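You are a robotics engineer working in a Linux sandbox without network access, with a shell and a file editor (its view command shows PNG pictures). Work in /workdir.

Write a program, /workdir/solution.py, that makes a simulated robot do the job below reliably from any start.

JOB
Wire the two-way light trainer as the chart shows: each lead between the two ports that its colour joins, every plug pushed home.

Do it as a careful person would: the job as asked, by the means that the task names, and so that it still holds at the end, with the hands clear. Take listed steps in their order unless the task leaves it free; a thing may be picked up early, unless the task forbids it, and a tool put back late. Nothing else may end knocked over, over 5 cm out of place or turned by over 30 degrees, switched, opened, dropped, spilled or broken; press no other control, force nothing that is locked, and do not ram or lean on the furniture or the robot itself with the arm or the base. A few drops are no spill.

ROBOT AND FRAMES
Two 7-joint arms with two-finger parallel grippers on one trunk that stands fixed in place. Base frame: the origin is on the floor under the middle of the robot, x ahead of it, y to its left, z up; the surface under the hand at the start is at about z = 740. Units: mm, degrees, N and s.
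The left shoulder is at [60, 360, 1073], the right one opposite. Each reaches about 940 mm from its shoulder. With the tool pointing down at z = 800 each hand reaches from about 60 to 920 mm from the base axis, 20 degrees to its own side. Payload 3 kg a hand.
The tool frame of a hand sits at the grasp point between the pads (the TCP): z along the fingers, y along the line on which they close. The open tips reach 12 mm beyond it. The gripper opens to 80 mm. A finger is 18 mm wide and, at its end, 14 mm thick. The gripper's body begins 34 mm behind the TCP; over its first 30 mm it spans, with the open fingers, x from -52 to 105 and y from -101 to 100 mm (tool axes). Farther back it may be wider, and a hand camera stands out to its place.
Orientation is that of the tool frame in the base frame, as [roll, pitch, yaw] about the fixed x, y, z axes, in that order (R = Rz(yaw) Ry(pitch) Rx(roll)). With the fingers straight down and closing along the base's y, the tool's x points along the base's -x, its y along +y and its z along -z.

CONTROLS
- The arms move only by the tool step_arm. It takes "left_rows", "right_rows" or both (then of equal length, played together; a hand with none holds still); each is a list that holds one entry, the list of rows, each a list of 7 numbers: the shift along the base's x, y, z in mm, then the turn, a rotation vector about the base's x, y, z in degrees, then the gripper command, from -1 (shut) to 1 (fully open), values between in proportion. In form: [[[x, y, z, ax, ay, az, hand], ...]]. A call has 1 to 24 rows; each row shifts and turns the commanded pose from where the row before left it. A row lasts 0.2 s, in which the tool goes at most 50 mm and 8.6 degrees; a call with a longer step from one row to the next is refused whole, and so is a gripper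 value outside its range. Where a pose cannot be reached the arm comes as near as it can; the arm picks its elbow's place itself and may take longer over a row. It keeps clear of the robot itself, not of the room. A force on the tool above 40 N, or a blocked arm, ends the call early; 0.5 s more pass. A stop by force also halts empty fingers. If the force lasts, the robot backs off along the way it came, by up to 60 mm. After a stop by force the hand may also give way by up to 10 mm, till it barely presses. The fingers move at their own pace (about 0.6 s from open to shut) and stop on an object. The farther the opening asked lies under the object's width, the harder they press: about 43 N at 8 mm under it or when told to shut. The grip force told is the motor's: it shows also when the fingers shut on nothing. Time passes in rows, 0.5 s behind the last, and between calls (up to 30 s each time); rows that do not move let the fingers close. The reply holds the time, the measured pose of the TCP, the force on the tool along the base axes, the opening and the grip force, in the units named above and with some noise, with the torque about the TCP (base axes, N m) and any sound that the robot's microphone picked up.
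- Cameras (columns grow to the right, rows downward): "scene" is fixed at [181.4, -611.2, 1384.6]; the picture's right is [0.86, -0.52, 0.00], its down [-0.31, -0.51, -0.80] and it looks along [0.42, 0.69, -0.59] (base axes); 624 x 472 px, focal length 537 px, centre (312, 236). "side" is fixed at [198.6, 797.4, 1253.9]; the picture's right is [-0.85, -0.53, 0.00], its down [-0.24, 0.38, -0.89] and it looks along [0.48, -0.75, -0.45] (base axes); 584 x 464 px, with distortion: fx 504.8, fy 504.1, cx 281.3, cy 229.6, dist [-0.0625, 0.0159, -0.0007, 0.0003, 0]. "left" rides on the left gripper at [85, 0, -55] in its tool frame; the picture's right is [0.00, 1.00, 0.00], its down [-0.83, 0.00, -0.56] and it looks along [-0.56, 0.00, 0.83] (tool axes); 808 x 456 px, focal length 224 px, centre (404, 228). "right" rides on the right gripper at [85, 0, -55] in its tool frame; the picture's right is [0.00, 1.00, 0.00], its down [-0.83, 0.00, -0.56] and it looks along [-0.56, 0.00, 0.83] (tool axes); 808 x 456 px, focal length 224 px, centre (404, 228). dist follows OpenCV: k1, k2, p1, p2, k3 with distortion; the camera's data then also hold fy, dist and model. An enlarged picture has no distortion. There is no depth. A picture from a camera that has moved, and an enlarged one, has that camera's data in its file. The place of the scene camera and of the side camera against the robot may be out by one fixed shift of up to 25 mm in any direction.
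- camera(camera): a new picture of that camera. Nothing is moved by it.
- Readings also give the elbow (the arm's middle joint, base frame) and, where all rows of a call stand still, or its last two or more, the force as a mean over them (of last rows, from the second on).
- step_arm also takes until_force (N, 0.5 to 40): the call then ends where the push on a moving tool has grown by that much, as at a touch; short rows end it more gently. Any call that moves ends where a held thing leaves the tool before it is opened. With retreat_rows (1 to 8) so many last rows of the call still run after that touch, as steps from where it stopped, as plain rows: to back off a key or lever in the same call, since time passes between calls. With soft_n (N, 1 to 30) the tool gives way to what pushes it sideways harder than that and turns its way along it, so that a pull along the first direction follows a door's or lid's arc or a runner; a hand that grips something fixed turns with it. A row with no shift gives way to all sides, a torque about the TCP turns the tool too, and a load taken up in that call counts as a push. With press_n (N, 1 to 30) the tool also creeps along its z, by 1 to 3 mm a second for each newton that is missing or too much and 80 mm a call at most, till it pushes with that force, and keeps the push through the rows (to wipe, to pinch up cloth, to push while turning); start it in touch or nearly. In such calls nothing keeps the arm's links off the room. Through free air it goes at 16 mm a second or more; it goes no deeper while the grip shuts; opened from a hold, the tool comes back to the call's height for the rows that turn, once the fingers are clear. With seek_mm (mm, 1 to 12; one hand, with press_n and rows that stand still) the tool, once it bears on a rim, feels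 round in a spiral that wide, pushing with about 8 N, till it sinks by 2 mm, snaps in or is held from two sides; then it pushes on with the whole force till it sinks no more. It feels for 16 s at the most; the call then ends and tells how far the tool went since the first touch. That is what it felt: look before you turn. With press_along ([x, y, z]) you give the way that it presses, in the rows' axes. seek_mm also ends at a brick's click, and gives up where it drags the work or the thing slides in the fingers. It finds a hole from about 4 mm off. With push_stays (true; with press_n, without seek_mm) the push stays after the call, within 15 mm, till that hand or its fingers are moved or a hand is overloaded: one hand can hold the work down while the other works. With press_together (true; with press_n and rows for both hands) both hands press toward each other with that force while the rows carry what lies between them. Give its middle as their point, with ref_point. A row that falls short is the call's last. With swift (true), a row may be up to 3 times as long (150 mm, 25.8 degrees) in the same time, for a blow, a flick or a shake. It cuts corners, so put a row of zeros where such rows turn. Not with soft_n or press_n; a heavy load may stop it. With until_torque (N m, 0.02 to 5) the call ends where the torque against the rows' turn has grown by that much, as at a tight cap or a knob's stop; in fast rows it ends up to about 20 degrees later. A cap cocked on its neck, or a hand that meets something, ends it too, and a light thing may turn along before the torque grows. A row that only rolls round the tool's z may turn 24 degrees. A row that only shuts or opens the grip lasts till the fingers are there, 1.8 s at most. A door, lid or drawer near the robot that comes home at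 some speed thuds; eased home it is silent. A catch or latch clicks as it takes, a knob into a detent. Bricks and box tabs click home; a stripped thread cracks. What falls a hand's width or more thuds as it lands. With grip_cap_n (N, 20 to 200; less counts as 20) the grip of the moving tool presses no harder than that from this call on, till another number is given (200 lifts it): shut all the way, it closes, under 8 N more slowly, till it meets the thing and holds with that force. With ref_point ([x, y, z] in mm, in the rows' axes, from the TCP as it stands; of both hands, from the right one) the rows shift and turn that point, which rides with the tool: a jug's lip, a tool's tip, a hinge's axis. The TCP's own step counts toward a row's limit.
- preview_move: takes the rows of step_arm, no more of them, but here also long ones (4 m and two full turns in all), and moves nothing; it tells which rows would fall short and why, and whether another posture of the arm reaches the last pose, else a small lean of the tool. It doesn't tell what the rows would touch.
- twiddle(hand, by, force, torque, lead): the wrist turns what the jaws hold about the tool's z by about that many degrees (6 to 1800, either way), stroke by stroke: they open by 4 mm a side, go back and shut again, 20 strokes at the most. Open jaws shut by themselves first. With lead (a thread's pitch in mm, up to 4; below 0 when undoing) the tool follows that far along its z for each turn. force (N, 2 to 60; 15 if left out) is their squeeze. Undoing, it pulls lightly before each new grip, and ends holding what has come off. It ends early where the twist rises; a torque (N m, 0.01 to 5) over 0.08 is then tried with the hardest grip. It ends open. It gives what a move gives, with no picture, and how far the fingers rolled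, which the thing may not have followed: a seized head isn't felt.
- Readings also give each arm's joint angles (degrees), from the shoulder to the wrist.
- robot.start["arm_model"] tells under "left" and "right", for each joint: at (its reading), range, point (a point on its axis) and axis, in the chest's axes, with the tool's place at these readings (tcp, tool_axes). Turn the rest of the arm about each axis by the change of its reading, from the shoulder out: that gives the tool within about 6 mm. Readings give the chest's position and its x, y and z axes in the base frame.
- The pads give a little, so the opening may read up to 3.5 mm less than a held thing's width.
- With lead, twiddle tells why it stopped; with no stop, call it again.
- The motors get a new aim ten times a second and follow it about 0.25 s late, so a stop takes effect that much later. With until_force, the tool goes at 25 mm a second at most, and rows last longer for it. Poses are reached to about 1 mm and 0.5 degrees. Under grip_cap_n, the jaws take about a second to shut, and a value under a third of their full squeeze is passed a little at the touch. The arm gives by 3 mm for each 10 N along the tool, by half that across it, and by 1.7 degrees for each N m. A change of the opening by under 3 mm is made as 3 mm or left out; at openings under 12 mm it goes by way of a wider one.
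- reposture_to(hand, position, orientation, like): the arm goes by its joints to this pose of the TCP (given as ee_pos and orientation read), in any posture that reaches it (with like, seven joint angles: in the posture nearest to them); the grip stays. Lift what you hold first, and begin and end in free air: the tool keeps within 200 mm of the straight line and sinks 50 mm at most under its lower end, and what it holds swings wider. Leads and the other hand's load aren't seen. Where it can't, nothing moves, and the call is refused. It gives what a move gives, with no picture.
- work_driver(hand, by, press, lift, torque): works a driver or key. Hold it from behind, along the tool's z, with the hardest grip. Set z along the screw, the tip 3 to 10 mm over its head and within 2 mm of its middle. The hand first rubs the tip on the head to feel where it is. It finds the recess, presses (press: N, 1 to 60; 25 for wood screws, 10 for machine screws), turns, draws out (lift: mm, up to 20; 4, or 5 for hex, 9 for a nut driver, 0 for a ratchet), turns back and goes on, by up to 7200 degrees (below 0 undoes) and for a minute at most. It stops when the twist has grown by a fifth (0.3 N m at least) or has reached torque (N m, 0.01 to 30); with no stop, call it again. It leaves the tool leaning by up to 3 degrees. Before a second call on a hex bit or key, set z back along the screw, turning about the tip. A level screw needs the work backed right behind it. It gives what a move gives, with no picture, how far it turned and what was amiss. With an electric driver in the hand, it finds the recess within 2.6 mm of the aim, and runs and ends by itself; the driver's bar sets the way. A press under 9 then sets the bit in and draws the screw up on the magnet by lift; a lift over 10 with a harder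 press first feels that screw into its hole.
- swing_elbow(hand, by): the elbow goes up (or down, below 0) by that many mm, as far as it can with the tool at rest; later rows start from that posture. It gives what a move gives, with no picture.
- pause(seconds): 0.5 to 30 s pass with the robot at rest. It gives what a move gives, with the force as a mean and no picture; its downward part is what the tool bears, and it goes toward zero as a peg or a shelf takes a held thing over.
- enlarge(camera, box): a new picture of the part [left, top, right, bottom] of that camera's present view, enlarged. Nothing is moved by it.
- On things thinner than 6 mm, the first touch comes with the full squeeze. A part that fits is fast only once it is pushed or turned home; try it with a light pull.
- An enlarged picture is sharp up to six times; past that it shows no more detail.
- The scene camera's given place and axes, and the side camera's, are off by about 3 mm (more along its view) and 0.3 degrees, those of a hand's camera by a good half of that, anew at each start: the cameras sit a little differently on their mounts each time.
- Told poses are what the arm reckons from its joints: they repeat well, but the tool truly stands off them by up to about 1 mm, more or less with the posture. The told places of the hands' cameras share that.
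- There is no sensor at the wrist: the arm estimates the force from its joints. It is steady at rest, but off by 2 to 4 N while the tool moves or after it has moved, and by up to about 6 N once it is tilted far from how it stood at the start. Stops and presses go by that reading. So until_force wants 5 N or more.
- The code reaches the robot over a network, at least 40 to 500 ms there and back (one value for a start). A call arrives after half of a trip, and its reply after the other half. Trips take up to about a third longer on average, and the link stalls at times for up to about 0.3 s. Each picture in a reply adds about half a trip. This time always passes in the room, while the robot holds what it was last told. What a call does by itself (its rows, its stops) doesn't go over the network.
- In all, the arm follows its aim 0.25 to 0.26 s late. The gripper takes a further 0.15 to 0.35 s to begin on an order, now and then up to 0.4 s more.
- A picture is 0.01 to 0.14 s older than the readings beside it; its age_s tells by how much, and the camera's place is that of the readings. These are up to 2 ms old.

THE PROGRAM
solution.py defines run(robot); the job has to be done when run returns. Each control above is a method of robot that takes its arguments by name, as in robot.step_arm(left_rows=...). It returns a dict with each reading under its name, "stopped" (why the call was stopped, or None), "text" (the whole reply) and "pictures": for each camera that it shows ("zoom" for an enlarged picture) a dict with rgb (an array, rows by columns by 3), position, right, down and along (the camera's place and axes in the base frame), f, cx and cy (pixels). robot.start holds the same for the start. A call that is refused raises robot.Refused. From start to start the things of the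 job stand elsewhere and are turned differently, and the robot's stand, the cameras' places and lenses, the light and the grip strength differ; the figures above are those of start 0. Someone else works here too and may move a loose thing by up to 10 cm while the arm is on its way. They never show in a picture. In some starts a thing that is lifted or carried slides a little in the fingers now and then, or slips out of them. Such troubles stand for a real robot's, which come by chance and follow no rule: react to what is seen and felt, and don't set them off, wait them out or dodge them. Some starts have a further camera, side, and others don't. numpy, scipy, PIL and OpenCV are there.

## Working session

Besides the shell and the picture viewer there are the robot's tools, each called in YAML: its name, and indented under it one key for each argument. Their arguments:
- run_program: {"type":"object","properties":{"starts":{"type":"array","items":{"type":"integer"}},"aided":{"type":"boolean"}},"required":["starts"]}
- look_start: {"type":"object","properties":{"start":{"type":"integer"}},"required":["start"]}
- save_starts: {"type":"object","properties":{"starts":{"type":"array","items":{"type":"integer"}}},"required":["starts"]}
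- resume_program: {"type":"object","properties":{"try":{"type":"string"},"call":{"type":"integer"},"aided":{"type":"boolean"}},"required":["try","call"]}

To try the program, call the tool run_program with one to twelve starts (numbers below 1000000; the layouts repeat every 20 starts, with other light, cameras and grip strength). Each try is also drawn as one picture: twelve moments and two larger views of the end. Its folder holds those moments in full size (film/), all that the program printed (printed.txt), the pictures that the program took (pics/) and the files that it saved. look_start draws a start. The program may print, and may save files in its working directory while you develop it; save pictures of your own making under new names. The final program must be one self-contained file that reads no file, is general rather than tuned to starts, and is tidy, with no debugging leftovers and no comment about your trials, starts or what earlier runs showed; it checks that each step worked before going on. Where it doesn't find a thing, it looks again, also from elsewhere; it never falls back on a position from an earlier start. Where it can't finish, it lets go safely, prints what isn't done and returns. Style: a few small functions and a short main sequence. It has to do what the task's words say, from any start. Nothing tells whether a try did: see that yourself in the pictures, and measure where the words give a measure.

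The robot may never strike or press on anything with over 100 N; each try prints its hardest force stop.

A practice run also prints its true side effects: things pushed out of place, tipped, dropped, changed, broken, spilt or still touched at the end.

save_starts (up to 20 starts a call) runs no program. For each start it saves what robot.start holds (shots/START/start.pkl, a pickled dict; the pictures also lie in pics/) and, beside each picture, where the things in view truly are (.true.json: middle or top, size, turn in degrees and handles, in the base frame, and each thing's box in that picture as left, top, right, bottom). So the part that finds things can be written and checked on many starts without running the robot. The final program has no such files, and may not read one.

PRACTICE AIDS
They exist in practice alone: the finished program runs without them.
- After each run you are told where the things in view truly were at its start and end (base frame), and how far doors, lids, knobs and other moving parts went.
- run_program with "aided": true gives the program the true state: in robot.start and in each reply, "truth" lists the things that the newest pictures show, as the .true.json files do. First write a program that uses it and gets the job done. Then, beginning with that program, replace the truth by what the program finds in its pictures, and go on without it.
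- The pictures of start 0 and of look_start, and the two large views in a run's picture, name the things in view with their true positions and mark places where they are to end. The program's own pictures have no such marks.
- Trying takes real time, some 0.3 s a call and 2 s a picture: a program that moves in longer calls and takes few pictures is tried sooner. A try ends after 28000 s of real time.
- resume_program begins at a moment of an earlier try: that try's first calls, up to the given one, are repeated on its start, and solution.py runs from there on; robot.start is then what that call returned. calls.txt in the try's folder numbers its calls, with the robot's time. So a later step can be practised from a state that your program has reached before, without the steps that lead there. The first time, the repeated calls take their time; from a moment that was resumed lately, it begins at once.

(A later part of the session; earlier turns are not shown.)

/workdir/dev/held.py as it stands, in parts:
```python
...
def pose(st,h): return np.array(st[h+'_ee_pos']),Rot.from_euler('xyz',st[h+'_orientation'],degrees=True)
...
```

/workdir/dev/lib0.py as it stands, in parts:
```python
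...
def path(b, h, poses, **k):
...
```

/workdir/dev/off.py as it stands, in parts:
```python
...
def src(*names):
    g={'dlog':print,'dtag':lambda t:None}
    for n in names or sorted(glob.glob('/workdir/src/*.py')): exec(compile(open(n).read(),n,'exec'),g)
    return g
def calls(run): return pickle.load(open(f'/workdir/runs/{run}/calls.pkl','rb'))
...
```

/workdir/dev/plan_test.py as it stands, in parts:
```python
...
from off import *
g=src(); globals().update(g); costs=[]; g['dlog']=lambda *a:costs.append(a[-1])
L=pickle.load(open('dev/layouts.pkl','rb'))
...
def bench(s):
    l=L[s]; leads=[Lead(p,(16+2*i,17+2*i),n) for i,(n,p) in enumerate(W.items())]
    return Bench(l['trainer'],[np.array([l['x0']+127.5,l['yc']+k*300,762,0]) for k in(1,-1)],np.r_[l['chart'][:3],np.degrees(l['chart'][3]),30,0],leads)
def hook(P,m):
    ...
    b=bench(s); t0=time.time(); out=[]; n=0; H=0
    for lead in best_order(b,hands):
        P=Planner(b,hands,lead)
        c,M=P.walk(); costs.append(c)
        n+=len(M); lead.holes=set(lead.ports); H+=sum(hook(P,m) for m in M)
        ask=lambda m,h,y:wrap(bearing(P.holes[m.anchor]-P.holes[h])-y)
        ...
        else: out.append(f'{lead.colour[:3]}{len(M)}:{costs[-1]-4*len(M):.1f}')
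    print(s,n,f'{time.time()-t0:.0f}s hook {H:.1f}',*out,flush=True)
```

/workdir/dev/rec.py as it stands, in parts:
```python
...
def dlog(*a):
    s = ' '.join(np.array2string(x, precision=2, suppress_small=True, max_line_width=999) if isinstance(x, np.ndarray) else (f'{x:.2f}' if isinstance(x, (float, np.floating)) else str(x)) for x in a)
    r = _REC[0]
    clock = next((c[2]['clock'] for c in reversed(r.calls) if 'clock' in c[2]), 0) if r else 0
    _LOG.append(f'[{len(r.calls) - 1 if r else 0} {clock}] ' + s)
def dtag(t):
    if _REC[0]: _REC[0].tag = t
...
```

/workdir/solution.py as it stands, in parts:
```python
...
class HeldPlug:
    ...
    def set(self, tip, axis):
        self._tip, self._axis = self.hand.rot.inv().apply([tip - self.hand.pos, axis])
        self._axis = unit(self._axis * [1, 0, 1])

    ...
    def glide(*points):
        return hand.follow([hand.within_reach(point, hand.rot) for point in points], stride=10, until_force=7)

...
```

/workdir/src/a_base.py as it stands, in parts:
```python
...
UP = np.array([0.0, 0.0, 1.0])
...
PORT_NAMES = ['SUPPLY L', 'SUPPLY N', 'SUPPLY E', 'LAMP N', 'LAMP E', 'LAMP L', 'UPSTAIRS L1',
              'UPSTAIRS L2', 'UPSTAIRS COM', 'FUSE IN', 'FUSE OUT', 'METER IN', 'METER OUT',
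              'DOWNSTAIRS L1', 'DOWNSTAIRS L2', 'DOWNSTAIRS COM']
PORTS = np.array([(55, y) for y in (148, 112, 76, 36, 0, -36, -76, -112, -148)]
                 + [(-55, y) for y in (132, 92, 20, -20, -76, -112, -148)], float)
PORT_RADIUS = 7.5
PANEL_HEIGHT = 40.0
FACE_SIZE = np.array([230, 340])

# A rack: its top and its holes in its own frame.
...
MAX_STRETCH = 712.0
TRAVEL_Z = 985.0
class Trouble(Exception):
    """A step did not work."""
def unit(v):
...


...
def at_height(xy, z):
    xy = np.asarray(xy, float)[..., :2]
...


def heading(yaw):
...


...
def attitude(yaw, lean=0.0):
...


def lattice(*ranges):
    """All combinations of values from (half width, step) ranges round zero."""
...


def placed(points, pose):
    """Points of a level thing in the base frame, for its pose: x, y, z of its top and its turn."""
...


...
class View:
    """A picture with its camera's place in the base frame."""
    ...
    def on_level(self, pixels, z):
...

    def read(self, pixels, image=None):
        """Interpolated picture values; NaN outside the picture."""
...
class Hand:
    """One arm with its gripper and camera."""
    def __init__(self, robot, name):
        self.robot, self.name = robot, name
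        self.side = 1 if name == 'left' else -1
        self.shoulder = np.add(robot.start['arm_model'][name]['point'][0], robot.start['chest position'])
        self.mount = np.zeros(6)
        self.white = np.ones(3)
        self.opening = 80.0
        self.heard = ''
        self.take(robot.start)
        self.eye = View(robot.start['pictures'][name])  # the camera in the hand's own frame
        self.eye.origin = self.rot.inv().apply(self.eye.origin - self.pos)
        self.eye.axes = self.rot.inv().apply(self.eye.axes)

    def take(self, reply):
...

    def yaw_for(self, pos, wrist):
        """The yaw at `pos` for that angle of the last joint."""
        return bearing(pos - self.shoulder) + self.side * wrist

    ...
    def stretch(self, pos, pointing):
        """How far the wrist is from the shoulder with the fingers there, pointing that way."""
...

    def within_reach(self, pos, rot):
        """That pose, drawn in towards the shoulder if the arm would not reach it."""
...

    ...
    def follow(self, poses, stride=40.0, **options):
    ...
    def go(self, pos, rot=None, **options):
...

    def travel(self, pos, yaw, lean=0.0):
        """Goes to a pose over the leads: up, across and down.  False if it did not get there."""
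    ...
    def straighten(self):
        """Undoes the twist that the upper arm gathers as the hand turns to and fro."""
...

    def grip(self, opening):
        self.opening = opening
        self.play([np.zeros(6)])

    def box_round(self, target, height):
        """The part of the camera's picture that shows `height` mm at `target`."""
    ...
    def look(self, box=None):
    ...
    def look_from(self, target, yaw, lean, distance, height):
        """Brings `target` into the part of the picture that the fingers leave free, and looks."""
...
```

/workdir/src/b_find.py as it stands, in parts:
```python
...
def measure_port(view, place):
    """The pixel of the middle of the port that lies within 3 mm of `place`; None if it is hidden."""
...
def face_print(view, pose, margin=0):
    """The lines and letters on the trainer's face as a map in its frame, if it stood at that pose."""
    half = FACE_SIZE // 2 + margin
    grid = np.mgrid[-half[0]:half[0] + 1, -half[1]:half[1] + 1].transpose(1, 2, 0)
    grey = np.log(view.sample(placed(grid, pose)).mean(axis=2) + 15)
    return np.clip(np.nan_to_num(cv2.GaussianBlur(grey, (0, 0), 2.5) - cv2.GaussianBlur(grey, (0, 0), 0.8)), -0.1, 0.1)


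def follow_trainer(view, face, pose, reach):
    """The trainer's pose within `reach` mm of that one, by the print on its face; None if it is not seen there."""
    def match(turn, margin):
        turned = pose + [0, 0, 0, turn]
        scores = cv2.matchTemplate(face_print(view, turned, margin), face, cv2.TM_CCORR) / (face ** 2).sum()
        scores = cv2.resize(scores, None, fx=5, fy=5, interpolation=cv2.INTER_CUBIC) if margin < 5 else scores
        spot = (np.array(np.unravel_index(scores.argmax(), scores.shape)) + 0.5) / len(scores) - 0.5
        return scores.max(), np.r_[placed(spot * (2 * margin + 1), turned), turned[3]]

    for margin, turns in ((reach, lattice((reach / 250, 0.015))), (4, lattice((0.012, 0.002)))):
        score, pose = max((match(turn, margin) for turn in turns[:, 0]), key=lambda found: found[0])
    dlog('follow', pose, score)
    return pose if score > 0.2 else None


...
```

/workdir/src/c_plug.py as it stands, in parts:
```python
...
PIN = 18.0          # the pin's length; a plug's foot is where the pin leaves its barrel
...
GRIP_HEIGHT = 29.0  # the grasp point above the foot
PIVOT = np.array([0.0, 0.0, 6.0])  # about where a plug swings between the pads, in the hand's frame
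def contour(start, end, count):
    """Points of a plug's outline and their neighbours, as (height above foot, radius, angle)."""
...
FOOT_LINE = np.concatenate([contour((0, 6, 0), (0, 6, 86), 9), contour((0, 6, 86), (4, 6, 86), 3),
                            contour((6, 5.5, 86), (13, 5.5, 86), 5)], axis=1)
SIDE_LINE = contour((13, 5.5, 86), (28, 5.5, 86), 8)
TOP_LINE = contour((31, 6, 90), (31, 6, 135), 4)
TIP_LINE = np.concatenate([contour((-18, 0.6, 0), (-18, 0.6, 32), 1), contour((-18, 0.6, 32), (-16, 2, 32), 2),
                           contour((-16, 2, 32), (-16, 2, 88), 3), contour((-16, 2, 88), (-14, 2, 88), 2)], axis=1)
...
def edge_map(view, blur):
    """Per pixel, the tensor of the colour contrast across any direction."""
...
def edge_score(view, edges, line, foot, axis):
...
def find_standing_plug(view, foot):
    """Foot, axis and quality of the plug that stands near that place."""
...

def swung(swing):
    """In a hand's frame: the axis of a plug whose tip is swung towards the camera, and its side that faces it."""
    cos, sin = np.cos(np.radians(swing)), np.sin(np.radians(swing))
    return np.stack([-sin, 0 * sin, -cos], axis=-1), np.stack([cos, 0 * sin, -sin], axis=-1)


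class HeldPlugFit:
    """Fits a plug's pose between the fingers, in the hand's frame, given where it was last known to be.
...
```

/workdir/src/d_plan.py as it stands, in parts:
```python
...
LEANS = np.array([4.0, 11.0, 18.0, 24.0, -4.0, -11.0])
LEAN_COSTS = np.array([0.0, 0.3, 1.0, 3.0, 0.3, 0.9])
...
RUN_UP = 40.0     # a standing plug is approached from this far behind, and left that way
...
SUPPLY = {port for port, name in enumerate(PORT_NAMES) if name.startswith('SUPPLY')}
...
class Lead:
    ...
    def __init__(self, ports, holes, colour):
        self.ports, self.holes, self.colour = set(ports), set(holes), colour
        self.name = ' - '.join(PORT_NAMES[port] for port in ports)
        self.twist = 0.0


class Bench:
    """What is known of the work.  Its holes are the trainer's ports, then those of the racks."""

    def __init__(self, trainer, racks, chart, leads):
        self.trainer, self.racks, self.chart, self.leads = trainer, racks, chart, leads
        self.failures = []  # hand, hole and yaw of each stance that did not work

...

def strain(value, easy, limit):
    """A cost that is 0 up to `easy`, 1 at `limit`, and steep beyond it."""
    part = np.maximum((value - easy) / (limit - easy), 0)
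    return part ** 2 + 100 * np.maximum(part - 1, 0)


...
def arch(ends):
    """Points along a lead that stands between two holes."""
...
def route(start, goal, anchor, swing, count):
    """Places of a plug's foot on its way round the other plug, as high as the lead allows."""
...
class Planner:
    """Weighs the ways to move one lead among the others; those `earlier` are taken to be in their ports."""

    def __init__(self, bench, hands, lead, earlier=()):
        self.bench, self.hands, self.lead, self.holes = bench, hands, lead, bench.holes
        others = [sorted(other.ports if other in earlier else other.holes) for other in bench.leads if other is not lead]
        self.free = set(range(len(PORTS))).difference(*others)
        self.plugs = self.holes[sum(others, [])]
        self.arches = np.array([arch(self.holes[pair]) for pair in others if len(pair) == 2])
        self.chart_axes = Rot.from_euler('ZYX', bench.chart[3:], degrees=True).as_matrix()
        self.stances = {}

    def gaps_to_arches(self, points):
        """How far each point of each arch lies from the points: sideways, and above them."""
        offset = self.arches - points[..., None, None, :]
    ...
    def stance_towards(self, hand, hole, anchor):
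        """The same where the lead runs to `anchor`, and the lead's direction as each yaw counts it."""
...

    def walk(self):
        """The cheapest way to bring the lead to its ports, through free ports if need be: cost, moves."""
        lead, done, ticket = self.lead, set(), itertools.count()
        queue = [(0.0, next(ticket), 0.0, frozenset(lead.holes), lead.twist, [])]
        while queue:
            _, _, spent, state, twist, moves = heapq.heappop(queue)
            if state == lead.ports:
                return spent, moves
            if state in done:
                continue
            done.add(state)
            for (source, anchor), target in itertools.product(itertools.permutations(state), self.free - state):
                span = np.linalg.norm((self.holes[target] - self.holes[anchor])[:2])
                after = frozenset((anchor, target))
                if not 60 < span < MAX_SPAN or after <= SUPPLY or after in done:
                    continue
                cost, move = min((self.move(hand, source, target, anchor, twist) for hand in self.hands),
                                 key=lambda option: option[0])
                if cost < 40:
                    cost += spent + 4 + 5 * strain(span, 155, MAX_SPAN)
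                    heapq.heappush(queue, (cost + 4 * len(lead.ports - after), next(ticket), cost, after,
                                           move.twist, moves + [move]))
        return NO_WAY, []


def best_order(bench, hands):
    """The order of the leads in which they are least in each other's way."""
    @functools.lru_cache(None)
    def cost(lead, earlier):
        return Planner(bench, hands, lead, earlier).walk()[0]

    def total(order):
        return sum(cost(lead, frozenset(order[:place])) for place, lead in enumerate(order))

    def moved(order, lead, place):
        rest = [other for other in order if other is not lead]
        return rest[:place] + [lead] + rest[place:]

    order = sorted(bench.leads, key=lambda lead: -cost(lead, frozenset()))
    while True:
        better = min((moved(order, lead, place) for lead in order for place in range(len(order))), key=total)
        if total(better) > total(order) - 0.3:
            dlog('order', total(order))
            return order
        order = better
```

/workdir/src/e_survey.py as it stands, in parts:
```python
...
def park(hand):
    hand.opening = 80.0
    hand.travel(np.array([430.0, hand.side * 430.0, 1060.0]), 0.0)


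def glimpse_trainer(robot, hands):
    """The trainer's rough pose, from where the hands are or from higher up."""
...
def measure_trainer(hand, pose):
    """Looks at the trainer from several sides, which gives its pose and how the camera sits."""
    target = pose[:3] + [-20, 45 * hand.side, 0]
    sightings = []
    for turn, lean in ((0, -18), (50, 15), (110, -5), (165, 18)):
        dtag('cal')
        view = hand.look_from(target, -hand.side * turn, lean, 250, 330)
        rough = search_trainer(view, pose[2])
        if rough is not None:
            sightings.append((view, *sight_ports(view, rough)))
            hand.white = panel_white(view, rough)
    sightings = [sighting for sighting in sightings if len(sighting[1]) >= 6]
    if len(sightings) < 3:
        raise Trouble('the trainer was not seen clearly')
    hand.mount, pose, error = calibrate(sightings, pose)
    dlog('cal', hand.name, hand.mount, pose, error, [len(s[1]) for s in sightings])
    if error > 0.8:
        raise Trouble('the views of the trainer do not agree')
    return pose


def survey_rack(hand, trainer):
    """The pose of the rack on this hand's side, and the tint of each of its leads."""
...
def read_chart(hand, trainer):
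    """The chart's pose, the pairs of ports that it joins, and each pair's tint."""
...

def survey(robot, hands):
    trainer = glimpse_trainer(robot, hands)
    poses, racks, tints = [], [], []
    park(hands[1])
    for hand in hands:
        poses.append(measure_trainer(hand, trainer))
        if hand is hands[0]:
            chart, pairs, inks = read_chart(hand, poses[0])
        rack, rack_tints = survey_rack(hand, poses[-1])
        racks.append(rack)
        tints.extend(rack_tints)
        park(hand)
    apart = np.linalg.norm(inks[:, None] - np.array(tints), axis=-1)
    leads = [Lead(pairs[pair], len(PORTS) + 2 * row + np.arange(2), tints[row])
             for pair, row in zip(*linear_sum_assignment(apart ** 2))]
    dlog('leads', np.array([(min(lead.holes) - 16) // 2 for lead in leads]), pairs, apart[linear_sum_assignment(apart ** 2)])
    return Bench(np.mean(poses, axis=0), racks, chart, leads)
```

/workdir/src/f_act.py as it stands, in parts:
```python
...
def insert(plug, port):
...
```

```bash
cd /workdir && cat > /tmp/t.py <<'E'
import sys; sys.path.insert(0,'/workdir/dev')
from held import *
g=src(); globals().update(g)
rows=[]
for s in (1,2,4,5,6,7,9,12,15):
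    run=f'020_start{s}'; C=calls(run)
    for i,(n,k,r,t) in enumerate(C):
        if t=='push' and n=='step_arm' and C[i-1][3]=='enter':
            h='left' if 'left_rows' in k else 'right'; sd=1 if h=='left' else -1; pos,rot=pose(r,h); e=C[i-1][2]; p0,r0=pose(e,h)
            sh=np.array([60,360*sd,1073]); rad=unit(at_height(pos-sh,0)); tan=np.cross(UP,rad)*sd; B=np.array([rad,tan,UP])
            F=B@r[h+'_contact_force']; F0=B@e[h+'_contact_force']; d=B@(pos-p0); cmd=np.array(k[h+'_rows'][0])[:,2].sum()
            w=B@(rot*r0.inv()).as_rotvec(degrees=True)*[sd,sd,sd]
            rows.append([np.linalg.norm((pos-sh)[:2]),r[h+'_joint angles'][2],abs(rot.apply([1,0,0])@rad),*F0,*F,*d,cmd,w[0],w[1],bool(r['stopped']),r.get('heard')=='snap'])
R=np.array(rows,float); np.set_printoptions(precision=1)
print('R j3 |x.rad| F0(r,t,z) F(r,t,z) d(r,t,z) cmd rot(r,t) stopped snap')
for name,m in(('loaded snap',(R[:,8]<-15)&(R[:,-1]==1)),('gave way snap',(R[:,8]>-15)&(R[:,-1]==1)),('jam',R[:,-1]==0)):
    X=R[m]; print(name,len(X))
    for lo,hi in((0,600),(600,700),(700,900)):
        for al,ah in((0,.7),(.7,1.1)):
            x=X[(X[:,0]>lo)&(X[:,0]<=hi)&(X[:,2]>al)&(X[:,2]<=ah)]
            if len(x): print('  ',len(x),np.median(x,0),'sd F',x[:,6:8].std(0),'d',x[:,9:11].std(0))
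E
python3 /tmp/t.py
```

```text
R j3 |x.rad| F0(r,t,z) F(r,t,z) d(r,t,z) cmd rot(r,t) stopped snap
loaded snap 0
gave way snap 133
   39 [536.4   4.5   0.2  -1.4   0.4   4.7  -7.7   1.   23.3   0.4   0.1 -13.5 -22.3   0.1  -0.1   0.    1. ] sd F [3.7 1.8] d [0.2 0.3]
   11 [547.2   4.8   0.9  -0.6   0.8   4.6  -5.7   1.6  21.6   1.   -0.  -13.8 -22.6   0.1  -0.3   0.    1. ] sd F [3.4 1.5] d [0.3 0.4]
   35 [645.    3.5   0.3  -0.8   0.5   4.6  -8.2   0.5  22.7   0.4  -0.  -13.2 -22.3   0.   -0.1   0.    1. ] sd F [2.4 1.3] d [0.3 0.2]
   18 [638.3  11.6   1.   -1.7   0.8   4.8  -5.9   1.   23.1   1.    0.  -13.2 -22.7   0.   -0.3   0.    1. ] sd F [3.3 1.4] d [0.4 0.4]
   16 [740.4  -3.4   0.2  -2.    0.6   4.3  -9.9   0.6  21.4   0.2  -0.1 -13.3 -22.7   0.1  -0.1   0.    1. ] sd F [3.1 1.7] d [0.3 0.2]
   14 [748.6  35.    1.   -1.7   0.5   5.2  -7.3   0.1  20.2   0.8  -0.2 -13.  -22.5   0.   -0.3   0.    1. ] sd F [2.9 1.3] d [0.4 0.3]
jam 33
   6 [574.  -29.1   0.1  -0.9   0.7   2.4  -5.5   2.1  17.    0.5   0.  -14.3 -20.8  -0.1  -1.1   0.    0. ] sd F [4.1 3.8] d [0.9 1.8]
   3 [504.2   8.2   1.   -1.8   0.5   3.6  -1.6   1.1   6.7   1.1  -0.2 -10.6 -22.3   0.   -0.6   1.    0. ] sd F [2.7 1.2] d [0.5 0.1]
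   1 [653.   -5.7   0.5  -1.8  -0.1   5.1   0.    2.5   1.    0.7   0.7 -10.4 -23.3   0.6  -0.2   1.    0. ] sd F [0. 0.] d [0. 0.]
   10 [672.4  10.6   1.   -0.8   0.3   5.5   0.3   0.2   3.7   1.8  -0.1 -10.1 -22.6   0.   -0.6   1.    0. ] sd F [3.5 1.3] d [0.5 0.5]
   3 [736.5   9.7   0.2  -0.2   0.1   5.7  -0.3  -1.3   2.    0.3  -0.7  -8.1 -22.9   0.    0.    1.    0. ] sd F [1.4 1.8] d [0.3 0.8]
   10 [731.8  31.7   1.   -1.2   0.1   5.8  -3.5   0.5  22.5   1.3  -0.2 -10.1 -22.7  -0.   -0.6   0.    0. ] sd F [2.7 1.8] d [0.9 0.5]
```

```bash
cd /workdir
python3 - <<'E'
import sys; sys.path.insert(0,'/workdir/dev')
from held import *
for s in (1,2,5,7):
    C=calls(f'020_start{s}'); n=0
    for i,(nm,k,r,t) in enumerate(C[:-2]):
        if t in('wiggle','push') and C[i+1][3]=='release' and (t=='wiggle' or n<1):
            h='left' if 'left_rows' in k else 'right'; n+=t=='push'
            print(s,i,t,r[h+'_contact_force'],'dz on opening',round(C[i+1][2][h+'_ee_pos'][2]-r[h+'_ee_pos'][2],1),C[i+1][2][h+'_contact_force'])
            if t=='wiggle': T=r['text']
print([l for l in T.splitlines() if ':' not in l[:22]])
E
```

```text
1 39 push [-6.6, 6.3, 22.9] dz on opening 0.3 [0.7, 2.5, 2.3]
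1 96 wiggle [-3.6, 6.5, 23.1] dz on opening 0.6 [-0.1, 1.6, 2.5]
1 206 wiggle [-7.5, 0.0, 21.9] dz on opening 0.2 [-3.2, -1.1, 3.8]
1 328 wiggle [-5.3, -2.3, 20.1] dz on opening 0.2 [-0.5, 0.1, 2.6]
2 41 push [-9.6, 2.5, 23.4] dz on opening 0.3 [-1.3, -1.2, 2.4]
2 94 wiggle [-3.3, -3.2, 22.6] dz on opening 0.9 [-0.8, 0.0, 3.2]
2 192 wiggle [-3.5, 2.3, 22.5] dz on opening 0.2 [0.8, -1.2, 0.2]
5 41 push [-4.7, 2.5, 17.7] dz on opening 0.2 [0.6, -0.6, 1.2]
5 169 wiggle [-9.8, 3.3, 22.4] dz on opening 0.2 [0.5, 0.4, 1.1]
5 188 wiggle [-7.2, -3.6, 22.9] dz on opening 0.3 [-0.8, -0.7, 1.4]
5 250 wiggle [-7.8, 1.6, 22.7] dz on opening -0.2 [0.3, 0.3, 0.3]
5 355 wiggle [-5.3, -1.7, 21.6] dz on opening 0.1 [-0.9, -2.9, 2.0]
5 394 wiggle [-7.4, -0.8, 20.9] dz on opening 0.4 [-1.2, -0.1, 2.2]
7 40 wiggle [-4.0, 2.9, 23.8] dz on opening 0.4 [0.6, -0.2, 0.1]
7 57 push [-2.0, 3.1, 15.3] dz on opening 0.0 [0.2, -0.4, -0.4]
7 175 wiggle [-3.1, 1.9, 22.6] dz on opening 0.2 [-0.1, -1.1, -0.4]
7 214 wiggle [-5.4, -3.9, 22.4] dz on opening 0.2 [-1.3, -0.8, -1.2]
["right joints allow a turn about the tool's z of: [170.0, -230.0]"]
```

```bash
cd /workdir && python3 - <<'E'
s=open('src/a_base.py').read()
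s=s.replace("FACE_SIZE = np.array([230, 340])\n","FACE = ((-82, 138), (-170, 170))\n")
s=s.replace('''        self.eye = View(robot.start['pictures'][name])  # the camera in the hand's own frame
        self.eye.origin = self.rot.inv().apply(self.eye.origin - self.pos)
        self.eye.axes = self.rot.inv().apply(self.eye.axes)
''','''        picture, inward = robot.start['pictures'][name], self.rot.inv().apply
        self.camera = {key: inward(picture[key]) for key in ('right', 'down', 'along')}  # in the hand's own frame
        self.camera['position'] = inward(picture['position'] - self.pos)
        self.eye = self.own(View(picture))
''')
s=s.replace('''    def yaw_for(self''','''    def own(self, view):
        """One of its camera's views, in the hand's own frame."""
        return View({**view.picture, **self.camera}, self.mount)

    def yaw_for(self''')
s=s.replace('''    def grip(self, opening):''','''    def glide(self, points, force):
        """Goes through the points slowly; False if it met that force on the way."""
        return self.follow([self.within_reach(point, self.rot) for point in points], stride=10, until_force=force)

    def press(self, poses, force):
        """Goes through the poses in small steps while it presses down with that force."""
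        return self.follow([(self.pos, self.rot)] * 3 + poses, stride=1.6, press_n=force, press_along=[0, 0, -1])

    def grip(self, opening):''')
open('src/a_base.py','w').write(s)

s=open('src/b_find.py').read()
s=s.replace('''    half = FACE_SIZE // 2 + margin
    grid = np.mgrid[-half[0]:half[0] + 1, -half[1]:half[1] + 1].transpose(1, 2, 0)
''','''    grid = np.mgrid[[slice(low - margin, high + margin + 1) for low, high in FACE]].transpose(1, 2, 0)
''')
s=s.replace("cv2.TM_CCORR) / (face ** 2).sum()","cv2.TM_CCORR_NORMED)")
s=s.replace("score > 0.2 else None","score > 0.14 else None")
open('src/b_find.py','w').write(s)

s=open('src/c_plug.py').read()
s=s.replace('''TOP_LINE = contour((31, 6, 90), (31, 6, 135), 4)
''','''PORT_LINE = contour((0, PORT_RADIUS, 0), (0, PORT_RADIUS, 110), 11)
''')
s=s.replace('''def swung(''','''def seat_gap(view, port):
    """How far the foot of the plug in that port stands above it; None if the view does not show that."""
    edges = edge_map(view, 1.0)
    places = port + at_height(lattice((1.6, 0.2), (1.6, 0.2)), 0)
    gaps = np.arange(-0.4, 9, 0.2)
    rim = edge_score(view, edges, PORT_LINE, places, UP)
    foot = edge_score(view, edges, FOOT_LINE, places + gaps[:, None, None] * UP, UP)
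    gap, place = np.unravel_index((foot + rim).argmax(), foot.shape)
    dlog('gap', gaps[gap], foot[gap, place], rim[place], places[place] - port)
    return gaps[gap] if min(foot[gap, place], rim[place]) > 0.42 else None


def swung(''')
open('src/c_plug.py','w').write(s)

s=open('src/d_plan.py').read()
s=s.replace('''        self.ports, self.holes, self.colour = set(ports), set(holes), colour''','''        self.ports, self.holes, self.colour = frozenset(ports), frozenset(holes), colour''')
s=s.replace('''    def __init__(self, trainer, racks, chart, leads):
        self.trainer, self.racks, self.chart, self.leads = trainer, racks, chart, leads
''','''    def __init__(self, hands, trainer, face, racks, chart, leads):
        self.hands, self.trainer, self.face = hands, trainer, face
        self.racks, self.chart, self.leads = racks, chart, leads
''')
s=s.replace('''

def strain(''','''
    def track(self, view, reach=15):
        """Takes the trainer's pose from the view; False if it is not seen within `reach` mm of where it was."""
        pose = follow_trainer(view, self.face, self.trainer, reach)
        if pose is not None:
            self.trainer = pose
        return pose is not None


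def strain(''')
s=s.replace('''    """Weighs the ways to move one lead among the others; those `earlier` are taken to be in their ports."""

    def __init__(self, bench, hands, lead, earlier=()):
        self.bench, self.hands, self.lead, self.holes = bench, hands, lead, bench.holes
        others = [sorted(other.ports if other in earlier else other.holes) for other in bench.leads if other is not lead]
''','''    """Weighs the ways to move one lead among the others, which stand where they are or as `layout` has them."""

    def __init__(self, bench, lead, layout=None):
        self.bench, self.hands, self.holes = bench, bench.hands, bench.holes
        layout = dict(zip(bench.leads, layout or [other.holes for other in bench.leads]))
        self.start = layout.pop(lead)
        others = [sorted(holes) for holes in layout.values()]
''')
s=s.replace('''    def walk(self):
        """The cheapest way to bring the lead to its ports, through free ports if need be: cost, moves."""
        lead, done, ticket = self.lead, set(), itertools.count()
        queue = [(0.0, next(ticket), 0.0, frozenset(lead.holes), lead.twist, [])]
        while queue:
            _, _, spent, state, twist, moves = heapq.heappop(queue)
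            if state == lead.ports:''','''    def walk(self, goal, twist):
        """The cheapest way to bring the lead to those ports, through free ports if need be: cost, moves."""
        done, ticket = set(), itertools.count()
        queue = [(0.0, next(ticket), 0.0, self.start, twist, [])]
        while queue and goal <= self.free:
            _, _, spent, state, twist, moves = heapq.heappop(queue)
            if state == goal:''').replace("len(lead.ports - after)","len(goal - after)")
i=s.index('def best_order')
s=s[:i]+'''def bridged(lead, other):
    """The ports of a lead that lie under the other one's arch."""
    line = arch(at_height(PORTS[sorted(other.ports)], 0))[:, :2]
    return [port for port in lead.ports if np.linalg.norm(line - PORTS[port], axis=1).min() < 15]


def reorderings(order):
    for task, place in itertools.product(order, range(len(order))):
        rest = [other for other in order if other is not task]
        yield rest[:place] + [task] + rest[place:]


def interleavings(order):
    """Where two leads bridge each other's ports: orders in which one waits, half done, till the other is in."""
    yield order
    for (first, second), spare in itertools.product(itertools.permutations(order, 2), range(len(PORTS))):
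        ports = bridged(first[0], second[0]) if bridged(second[0], first[0]) else []
        for port in ports:
            if 60 < np.linalg.norm(PORTS[spare] - PORTS[port]) < 175 and not {port, spare} <= SUPPLY:
                rest = [task for task in order if task not in (first, second)]
                place = min(order.index(first), order.index(second))
                yield rest[:place] + [(first[0], frozenset((port, spare))), second, first] + rest[place:]


def best_order(bench):
    """The tasks, each a lead and two ports for it, in the order in which the leads are least in each other's way."""
    @functools.lru_cache(None)
    def walk(lead, goal, layout, twist):
        return Planner(bench, lead, layout).walk(goal, twist)

    def total(order):
        layout, twists, spent = {lead: lead.holes for lead in bench.leads}, {}, 0
        for lead, goal in order:
            cost, moves = walk(lead, goal, tuple(layout.values()), twists.get(lead, 0.0))
            layout[lead], twists[lead], spent = goal, moves[-1].twist if moves else 0.0, spent + cost
        return spent

    order = sorted(((lead, lead.ports) for lead in bench.leads), key=lambda task: -total([task]))
    while True:
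        better = min(reorderings(order), key=total)
        if total(better) > total(order) - 0.3:
            dlog('order', total(order), total(min(interleavings(order), key=total)))
            return min(interleavings(order), key=total)
        order = better
'''
open('src/d_plan.py','w').write(s)

s=open('src/e_survey.py').read()
s=s.replace('''    hand.opening = 80.0
    hand.travel(np.array([430.0, hand.side * 430.0, 1060.0]), 0.0)
''','''    spot = np.array([430.0, hand.side * 430.0, 1060.0])
    if np.linalg.norm(hand.pos - spot) > 20:
        hand.travel(spot, 0.0)


def call_up(bench, hand):
    """Gets the other hand out of this one's way."""
    for other in bench.hands:
        if other is not hand:
            park(other)
''')
s=s.replace('''    """Looks at the trainer from several sides, which gives its pose and how the camera sits."""''','''    """Looks at the trainer from several sides, which gives how the camera sits, its pose and the print on its face."""''')
s=s.replace('''        raise Trouble('the views of the trainer do not agree')
    return pose''','''        raise Trouble('the views of the trainer do not agree')
    return pose, [face_print(View(view.picture, hand.mount), pose) for view, _, _ in sightings]''')
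s=s.replace('''def survey(robot, hands):
    trainer = glimpse_trainer(robot, hands)
    poses, racks, tints = [], [], []
    park(hands[1])
    for hand in hands:
        poses.append(measure_trainer(hand, trainer))
        if hand is hands[0]:
            chart, pairs, inks = read_chart(hand, poses[0])
        rack, rack_tints = survey_rack(hand, poses[-1])
''','''def survey(robot, hands):
    trainer = glimpse_trainer(robot, hands)
    prints, racks, tints = [], [], []
    park(hands[1])
    for hand in hands:
        pose, seen = measure_trainer(hand, trainer)
        trainer, prints = (pose if hand is hands[0] else (trainer + pose) / 2), prints + seen
        if hand is hands[0]:
            chart, pairs, inks = read_chart(hand, trainer)
        rack, rack_tints = survey_rack(hand, trainer)
''')
s=s.replace("Bench(np.mean(poses, axis=0), racks, chart, leads)","Bench(hands, trainer, np.median(prints, axis=0), racks, chart, leads)")
s=s.replace("len(PORTS) + 2 * row + np.arange(2), tints[row])","(len(PORTS) + 2 * row, len(PORTS) + 2 * row + 1), tints[row])")
s+='''

def look_again(bench):
    """Finds the trainer and the racks anew."""
    for side, hand in enumerate(bench.hands):
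        call_up(bench, hand)
        dtag('again')
        bench.track(hand.look_from(bench.trainer[:3], 0, 5, 330, 420), 120)
        bench.racks[side] = survey_rack(hand, bench.trainer)[0]
'''
open('src/e_survey.py','w').write(s)
E
cat > src/f_act.py <<'E'


# ---------------------------------------------------------------- moving a plug

MAX_GAP = 0.9  # a plug whose foot stands higher over its port is not home
DITHER = np.array([(0, 0, 0), (0, 0, 0), (1.6, 0, 0), (-1.6, 0, 0)])


class HeldPlug:
    """A plug between a hand's fingers.  Its foot, its point and its swing are kept in the hand's frame."""

    def __init__(self, hand, foot, lean):
        self.hand, self.lean = hand, lean
        self.foot, self.swing = hand.rot.inv().apply(foot - hand.pos), -hand.lean
        self.point = self.foot - PIN * swung(self.swing)[0]
        self.box = hand.box_round(hand.pos + hand.rot.apply([0, 0, 35]), 84)

    @property
    def tip(self):
        return self.hand.pos + self.hand.rot.apply(self.point)

    def check(self):
        if not 8 < self.hand.width < 15:
            raise Trouble('the plug is not between the fingers')

    def bring(self, place, **options):
        """Brings the tip to `place`, with the plug as nearly upright as the hand has room and reach for."""
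        hand = self.hand
        self.check()
        for lean in np.linspace(np.clip(-self.swing, min(self.lean, -8) - 4, 33), self.lean, 6):
            rot = attitude(hand.yaw, lean)
            if hand.stretch(place - rot.apply(self.point), rot.apply(UP)) < MAX_STRETCH + 4:
                break
        hand.go(place - rot.apply(self.point), rot, **options)

    def picture(self, place, tag):
        self.bring(place, stride=15)
        dtag(tag)
        return self.hand.look(self.box)

    def measure(self, views):
        """Takes its pose from the views; False if they do not show it clearly."""
        fit = HeldPlugFit([self.hand.own(view) for view in views], self.foot, self.swing)
        clear = fit.quality > 0.52 or (fit.quality > 0.4 and np.linalg.norm(fit.tip - self.point) < 2.5)
        dlog('fit', clear, fit.swing + self.lean, fit.tip - self.point, fit.quality, fit.pin_quality, fit.tip)
        if clear:
            self.foot, self.point, self.swing = fit.foot, fit.tip, fit.swing
        return clear

    def rests_on(self, z):
        """Corrects its distance from the camera, knowing that the tip rests on the level z."""
        sight = self.point - self.hand.eye.origin
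        shift = sight * (z - self.tip[2]) / self.hand.rot.apply(sight)[2]
        self.foot, self.point = self.foot + shift, self.point + shift


def grasp(bench, hand, hole, yaw, lean):
    """Grips the plug that stands in that hole."""
    call_up(bench, hand)
    back = -heading(yaw)
    ready = bench.holes[hole] + GRIP_HEIGHT * UP + RUN_UP * (back + 0.75 * UP)
    hand.opening = 26.0
    dtag('pre')
    hand.travel(at_height(ready, TRAVEL_Z), yaw, lean)
    hand.straighten()
    if not hand.travel(ready, yaw, lean):
        raise Trouble('the hand did not get to the plug')
    foot = bench.holes[hole]
    if hole < len(PORTS):
        found = bench.track(hand.look())
        foot = bench.holes[hole]
    else:
        seen, axis, quality = find_standing_plug(hand.look(hand.box_round(foot + 15 * UP, 70)), foot)
        dlog('stand', seen - foot, np.degrees(axis[:2]), quality)
        found, foot = quality > 0.35, (seen + foot) / 2
    if not found and not any(failed == hole for _, failed, _ in bench.failures):
        raise Trouble('the plug was not seen where it was')
    place = foot + GRIP_HEIGHT * UP
    dtag('grasp')
    hand.follow([(place + 20 * UP + 10 * back, hand.rot), (place + 10 * UP, hand.rot), (place, hand.rot)], stride=12)
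    if np.linalg.norm(hand.pos - place) > 4:
        raise Trouble('the fingers did not get down to the plug')
    hand.grip(0)
    dlog('grip', hand.width, hand.force)
    plug = HeldPlug(hand, foot, lean)
    plug.check()
    return plug


def carry(bench, move):
    hand, holes = move.hand, bench.holes
    dtag('pull')
    if not hand.go(hand.pos + (PIN + 14) * UP, stride=5):
        raise Trouble('the plug did not come out')
    count = int(max(abs(move.place_yaw - move.pick_yaw) / 6.4, abs(move.swing) / 10, 12)) + 2
    points, turned = route(holes[move.source], holes[move.target], holes[move.anchor], move.swing, count)
    yaws = move.pick_yaw + turned * (move.place_yaw - move.pick_yaw)
    dtag('carry')
    if not hand.follow([hand.within_reach(point + GRIP_HEIGHT * UP, attitude(yaw, move.lean))
                        for point, yaw in zip(points, yaws)]):
        raise Trouble('the hand was stopped on its way')
    dlog('carried', hand.width, hand.force, np.array(hand.joints))


def find_port(bench, hand, hole, view):
    """Where the view shows the port; if it does not, where the print on the trainer's face puts it."""
    pixel = measure_port(view, bench.holes[hole])
    if pixel is None:
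        dtag('wide')
        whole = hand.look()
        if bench.track(whole) or bench.track(whole, 120):
            pixel = measure_port(view, bench.holes[hole])
    port = bench.holes[hole]
    dlog('port', pixel is not None, 0 if pixel is None else view.on_level(pixel, port[2]) - port)
    return port if pixel is None else view.on_level(pixel, port[2])


def aim(bench, plug, move):
    """Measures the held plug and its port in pictures from several heights; gives the port's place."""
    port = bench.holes[move.target]
    up = UP + 0.45 * unit(at_height(bench.holes[move.anchor] - port, 0))  # keeps the lead slack
    high, low = plug.picture(port + 19 * UP + 15 * up, 'high'), plug.picture(port + 19 * UP, 'first')
    clear = plug.measure([high, low])
    port = find_port(bench, plug.hand, move.target, low)
    if not clear:
        plug.measure([plug.picture(port + 19 * UP + rise * up, 'higher') for rise in (30, 44)])
        plug.bring(port + 19 * UP)
    plug.measure([low, plug.picture(port + 5 * UP + 1.5 * plug.hand.rot.apply([1, 0, 0]), 'second')])
    return port


def enter(plug, port, depth):
    """Lowers the tip into the port; gives how deep it got."""
    dtag('enter')
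    for _ in range(3):
        plug.bring(port + 3 * UP)
        if np.linalg.norm((plug.tip - port)[:2]) < 0.5:
            break
    if np.linalg.norm((plug.tip - port)[:2]) > 3:
        raise Trouble('the hand did not get to the port')
    plug.bring(port - depth * UP, stride=2.5, until_force=12)
    dlog('enter', port[2] - plug.tip[2], (plug.tip - port)[:2], plug.hand.force)
    return port[2] - plug.tip[2]


def set_upright(plug, port):
    """Swings a plug that has turned between the pads back again, with its tip pressed into the port's mouth."""
    hand = plug.hand
    enter(plug, port, 2.0)
    tip, lean, tilt = plug.tip, hand.lean, plug.swing + hand.lean
    arm = np.linalg.norm(plug.point - PIVOT)
    poses = []
    for part in np.linspace(0.2, 1, 5):
        rot, rest = attitude(hand.yaw, lean + part * (plug.lean - lean)), np.radians((1 - part) * tilt)
        poses.append((tip + arm * (np.cos(rest) * UP + np.sin(rest) * heading(hand.yaw)) - rot.apply(PIVOT), rot))
    dtag('upright')
    hand.press(poses, 7)
    dlog('note', 'upright', tilt, lean, hand.force)
    hand.go(hand.pos + 22 * UP, stride=6)
    axis = swung(-plug.lean)[0]
    plug.point, plug.swing = PIVOT - arm * axis, -plug.lean
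    plug.foot = plug.point + PIN * axis


def push_home(plug, port):
    """Pushes an entered plug down till it sits on its port; where it binds, the hand sways while it presses."""
    hand = plug.hand
    hand.heard = ''
    start, sway = hand.pos, heading(hand.yaw)
    inward = unit(at_height(hand.shoulder - start, 0))  # the arm gives outward as it pushes
    way = PIN + 10 + plug.tip[2] - port[2]
    dtag('push')
    hand.follow([(start + 0.5 * way * -UP + 1.5 * inward, hand.rot), (start - way * UP + 1.8 * inward, hand.rot)],
                stride=2.5, until_force=26)
    for step, shift in enumerate((2, -4, 5.5, -7, 8, -9, None)):
        dtag('seat')
        depth, gap = port[2] - plug.tip[2], seat_gap(hand.look(plug.box), port)
        dlog('push', depth, 'none' if gap is None else gap, bool(hand.reply['stopped']), hand.force, 'snap' in hand.heard)
        if ('snap' in hand.heard and depth > PIN - 1.5) if gap is None else gap < MAX_GAP:
            return True
        if shift is None or depth < 7 or (gap is None and depth > PIN + 2):
            return False
        dtag('wiggle')
        hand.press([(hand.pos + shift * part * np.copysign(1, sway @ inward) * sway, hand.rot)
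                    for part in (0.25, 0.5, 0.75, 1, 1)], 21 + step)


def insert(bench, plug, move):
    """Puts the held plug into its port; False if several tries fail."""
    hand = plug.hand
    for attempt, dither in enumerate(DITHER):
        port = aim(bench, plug, move)
        for _ in range(3):
            if abs(plug.swing + hand.lean) > 4 or (attempt and abs(plug.swing + plug.lean) > 10):
                set_upright(plug, port)
                port = aim(bench, plug, move)
        depth = enter(plug, port + hand.rot.apply(dither), 7.0)
        if depth > 3 and push_home(plug, port):
            return True
        dtag('miss'); hand.look(plug.box)
        if depth < -1.2:
            plug.rests_on(port[2])
        hand.go(hand.pos + (port[2] + 14 - plug.tip[2]) * UP, stride=6)
    return False


def best_stance(bench, lead, hand, hole, anchor, near=None):
    """The cost, yaw and lean of the hand's best stance at a hole; with `near`, not far from its present one."""
    yaws, cost, _ = Planner(bench, lead).stance_towards(hand, hole, anchor)
    cost = cost + LEAN_COSTS[:, None]
    if near is not None:
        cost = cost + strain(np.abs(yaws - hand.yaw), 30, 60) + 99 * (LEANS != near)[:, None]
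    lean, yaw = np.unravel_index(cost.argmin(), cost.shape)
    return cost.min(), yaws[yaw], LEANS[lean]


def withdraw(hand, foot):
    """Lets go and rises clear of the leads, feeling for any that has caught on a finger or the camera."""
    dtag('release')
    hand.grip(24.0)
    low, back, left = at_height(hand.pos, foot[2] + 62), -heading(hand.yaw), heading(hand.yaw + 90)
    ways = (RUN_UP * back, 0 * back, -45 * back, 80 * back, 50 * left, -50 * left)
    hand.glide([low], 14)
    for force, shift in itertools.product((7, 11, 16), ways):
        hand.glide([low + shift, low + shift + 6 * UP], force + 2)
        if hand.glide([at_height(hand.pos, TRAVEL_Z - 45)], force):
            return
        dlog('note', 'caught', hand.pos - low, hand.force); dtag('caught'); hand.look()
        hand.go(at_height(hand.pos, low[2]), stride=10)
    raise Trouble('a lead hangs on the hand')


def move_plug(bench, lead, move):
    """Takes one of a lead's plugs from its hole to a port."""
    dlog('MOVE', lead.name, move.hand.name, np.array(move[1:4]), np.array(move[4:]).round())
    hand = move.hand
    try:
        plug = grasp(bench, hand, move.source, move.pick_yaw, move.lean)
        lead.holes = frozenset([move.anchor])
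        carry(bench, move)
        for _ in range(3):
            if insert(bench, plug, move):
                lead.holes, lead.twist = frozenset((move.anchor, move.target)), move.twist
                return
            bench.failures.append((hand, move.target, hand.yaw))
            yaw = best_stance(bench, lead, hand, move.target, move.anchor, near=move.lean)[1]
            dlog('note', 'reyaw', hand.yaw, yaw)
            hand.go(hand.pos + 25 * UP)
            hand.go(hand.pos, attitude(yaw, move.lean))
        raise Trouble('the plug did not go in')
    finally:
        withdraw(hand, bench.trainer)
        dtag('after'); hand.look()


def wire(bench, lead, goal):
    """Walks a lead to those ports.  Where a plug cannot be taken, it looks again and plans anew."""
    for _ in range(4):
        if len(lead.holes) < 2:
            return
        try:
            for move in Planner(bench, lead).walk(goal, lead.twist)[1]:
                move_plug(bench, lead, move)
            return
        except Trouble as trouble:
            print('%s: %s' % (lead.name, trouble))
            dlog('note', 'trouble', trouble)
            bench.failures.append((move.hand, move.source, move.pick_yaw))
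            look_again(bench)


# ---------------------------------------------------------------- the last check

def inspect(bench, ports):
    """How far the plug in each of those ports stands above it; None for a plug that is not seen."""
    gaps = {port: [] for port in ports}
    for hand in bench.hands:
        half = [port for port in ports if (PORTS[port, 1] >= 0) == (hand.side > 0)]
        for yaw in (0, -35, 35, -65, 18, 65):
            if any(len(gaps[port]) < 2 for port in half):
                call_up(bench, hand)
                dtag('audit')
                view = hand.look_from(placed(np.array([-5.0, 78 * hand.side]), bench.trainer), hand.side * yaw, -24, 320, 150)
                bench.track(view)
                for port in half:
                    gaps[port] += [gap for gap in [seat_gap(view, bench.holes[port])] if gap is not None]
    dlog('audit', {port: [round(float(gap), 1) for gap in seen] for port, seen in gaps.items()})
    return {port: np.median(seen) if seen else None for port, seen in gaps.items()}


def press_again(bench, lead, port):
    """Pushes a plug home that stands in its port."""
    anchor, = lead.holes - {port}
    (_, yaw, lean), hand = min(((best_stance(bench, lead, hand, port, anchor), hand) for hand in bench.hands),
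                               key=lambda option: option[0])
    dlog('MOVE', lead.name, hand.name, np.array([port, port, anchor]), np.array([yaw, yaw, lean]).round())
    try:
        push_home(grasp(bench, hand, port, yaw, lean), bench.holes[port])
    except Trouble as trouble:
        print('%s: %s' % (lead.name, trouble))
    bench.failures.append((hand, port, yaw))
    withdraw(hand, bench.trainer)


def loose_ports(bench):
    """Checks every plug of the wired leads and pushes home those that are not; gives the ports where that fails."""
    owners = {port: lead for lead in bench.leads if lead.holes == lead.ports for port in lead.ports}
    for rounds_left in (3, 2, 1, 0):
        loose = [port for port, gap in inspect(bench, owners).items() if gap is not None and gap > MAX_GAP]
        if not loose or not rounds_left:
            return loose
        for port in loose:
            press_again(bench, owners[port], port)


def run(robot):
    hands = [Hand(robot, 'left'), Hand(robot, 'right')]
    try:
        bench = survey(robot, hands)
        for lead, goal in best_order(bench):
            wire(bench, lead, goal)
        undone = [lead.name + ' is not wired' for lead in bench.leads if lead.holes != lead.ports]
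        undone += ['the plug in %s is not home' % PORT_NAMES[port] for port in loose_ports(bench)]
        for hand in hands:
            park(hand)
    except Trouble as trouble:
        undone = [str(trouble)]
    print('Not done: ' + '; '.join(undone) if undone else 'Done: every lead is in its ports.')
E
python3 - <<'E'
s=open('/workdir/dev/plan_test.py').read()
s=s.replace("return Bench(l['trainer'],","return Bench(hands,l['trainer'],None,")
s=s.replace("""    for lead in best_order(b,hands):
        P=Planner(b,hands,lead)
        c,M=P.walk(); costs.append(c)
        n+=len(M); lead.holes=set(lead.ports);""","""    O=best_order(b); tot=costs[-1]
    for lead,goal in O:
        P=Planner(b,lead)
        c,M=P.walk(goal,lead.twist); costs.append(c); lead.twist=M[-1].twist if M else 0
        n+=len(M); lead.holes=goal;""")
s=s.replace("g['dlog']=lambda *a:costs.append(a[-1])","g['dlog']=lambda *a:costs.append(np.round(a[1:],1))").replace("print(s,n,","print(s,n,tot,")
open('/workdir/dev/plan_test.py','w').write(s)
E
cd /workdir; export OMP_NUM_THREADS=1; dev/build.sh; (python3 dev/plan_test.py v 0 > /tmp/o1; python3 dev/plan_test.py q 7 17 3 1 >> /tmp/o1) & python3 dev/plan_test.py q 2 4 5 12 15 > /tmp/o2; wait; cat /tmp/o1 /tmp/o2
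```

```text
built
0 18 [108.3 102.6] 38s hook 0.0 
  blue 2.5: r r>D1 y81>-56 a9>-37 l4 s-184 t-0 h0.0 | r r>LN y72>207 a14>7 l4 s128 t121 h0.0 
  green 5.8: l r>SE y-105>-204 a15>-45 l4 s-159 t-0 h0.0 | l r>LE y-94>65 a25>13 l4 s147 t135 h0.0 
  blue 0.3: l D1>SN y31>-117 a3>16 l4 s-136 t-2 h0.0 
  yellow 4.2: r r>U2 y91>-30 a-1>-10 l4 s-129 t-0 h0.0 | r r>D2 y137>-35 a4>23 l4 s-152 t-132 h0.0 
  black 6.3: l r>FO y-82>47 a-8>-1 l4 s136 t0 h0.0 | l r>D1 y-201>43 a68>35 l4 s212 t180 h0.0 | l FO>U1 y-109>-145 a7>-47 l4 s-90 t36 h0.0 
  purple 4.5: r r>UC y91>4 a-1>-55 l4 s-142 t-0 h0.0 | r r>LL y103>215 a26>43 l4 s130 t148 h0.0 
  brown 1.1: l r>SL y-82>42 a-8>5 l4 s137 t0 h0.0 | l r>FI y-153>16 a20>-19 l4 s130 t91 h0.0 
  red 2.2: l r>FO y-92>59 a2>50 l4 s199 t0 h0.0 | l r>MI y-96>52 a25>26 l4 s149 t151 h0.0 
  orange 3.6: r r>DC y104>-61 a-14>12 l4 s-140 t-0 h0.0 | r r>MO y117>-53 a13>-49 l4 s-232 t-293 h0.0
7 18 [107.3 101.4] 31s hook 0.0 blu2:3.3 gre2:6.6 blu1:0.4 yel2:2.6 bla3:4.7 pur2:5.0 ora2:2.9 bro2:1.1 red2:2.9
17 19 [112.6 106.5] 27s hook 0.2 blu2:2.8 gre2:4.2 blu1:0.3 yel2:4.7 bla4:4.8 bro2:1.2 pur2:7.2 ora2:2.0 red2:3.2
3 19 [110.8 105. ] 36s hook 0.1 blu2:1.4 gre2:6.5 blu1:0.3 yel2:2.2 bla4:4.5 bro2:2.3 pur2:5.9 ora2:2.4 red2:3.3
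1 20 [131.3 128.7] 40s hook 1.0 red2:2.2 bla3:2.4 blu3:4.6 gre2:2.7 blu1:1.6 bro2:2.4 yel3:24.8 pur2:5.0 ora2:3.1
2 19 [112.8 107.4] 35s hook 0.0 blu2:1.2 gre2:5.2 blu1:0.3 bla4:3.7 yel2:9.0 ora2:3.3 pur2:4.0 bro2:1.2 red2:3.4
4 18 [106. 100.] 36s hook 0.0 blu2:4.4 gre2:4.2 blu1:0.4 yel2:1.2 bla3:5.6 ora2:2.2 pur2:5.2 red2:2.5 bro2:2.3
5 19 [113.6 107.5] 28s hook 0.0 blu2:1.7 gre2:5.3 blu1:0.3 yel2:4.4 bla4:4.9 bro2:2.9 pur2:6.1 ora2:2.6 red2:3.2
12 20 [144.6 138.7] 40s hook 0.2 gre2:2.9 blu3:5.9 gre1:0.9 yel2:7.9 bla4:4.9 bro2:23.8 pur2:6.7 ora2:2.2 red2:3.5
15 20 [113.4 109.2] 35s hook 0.2 gre2:1.5 blu3:5.1 gre1:0.3 yel2:1.7 bla4:4.6 ora2:2.1 pur2:7.0 red2:3.3 bro2:3.5
```

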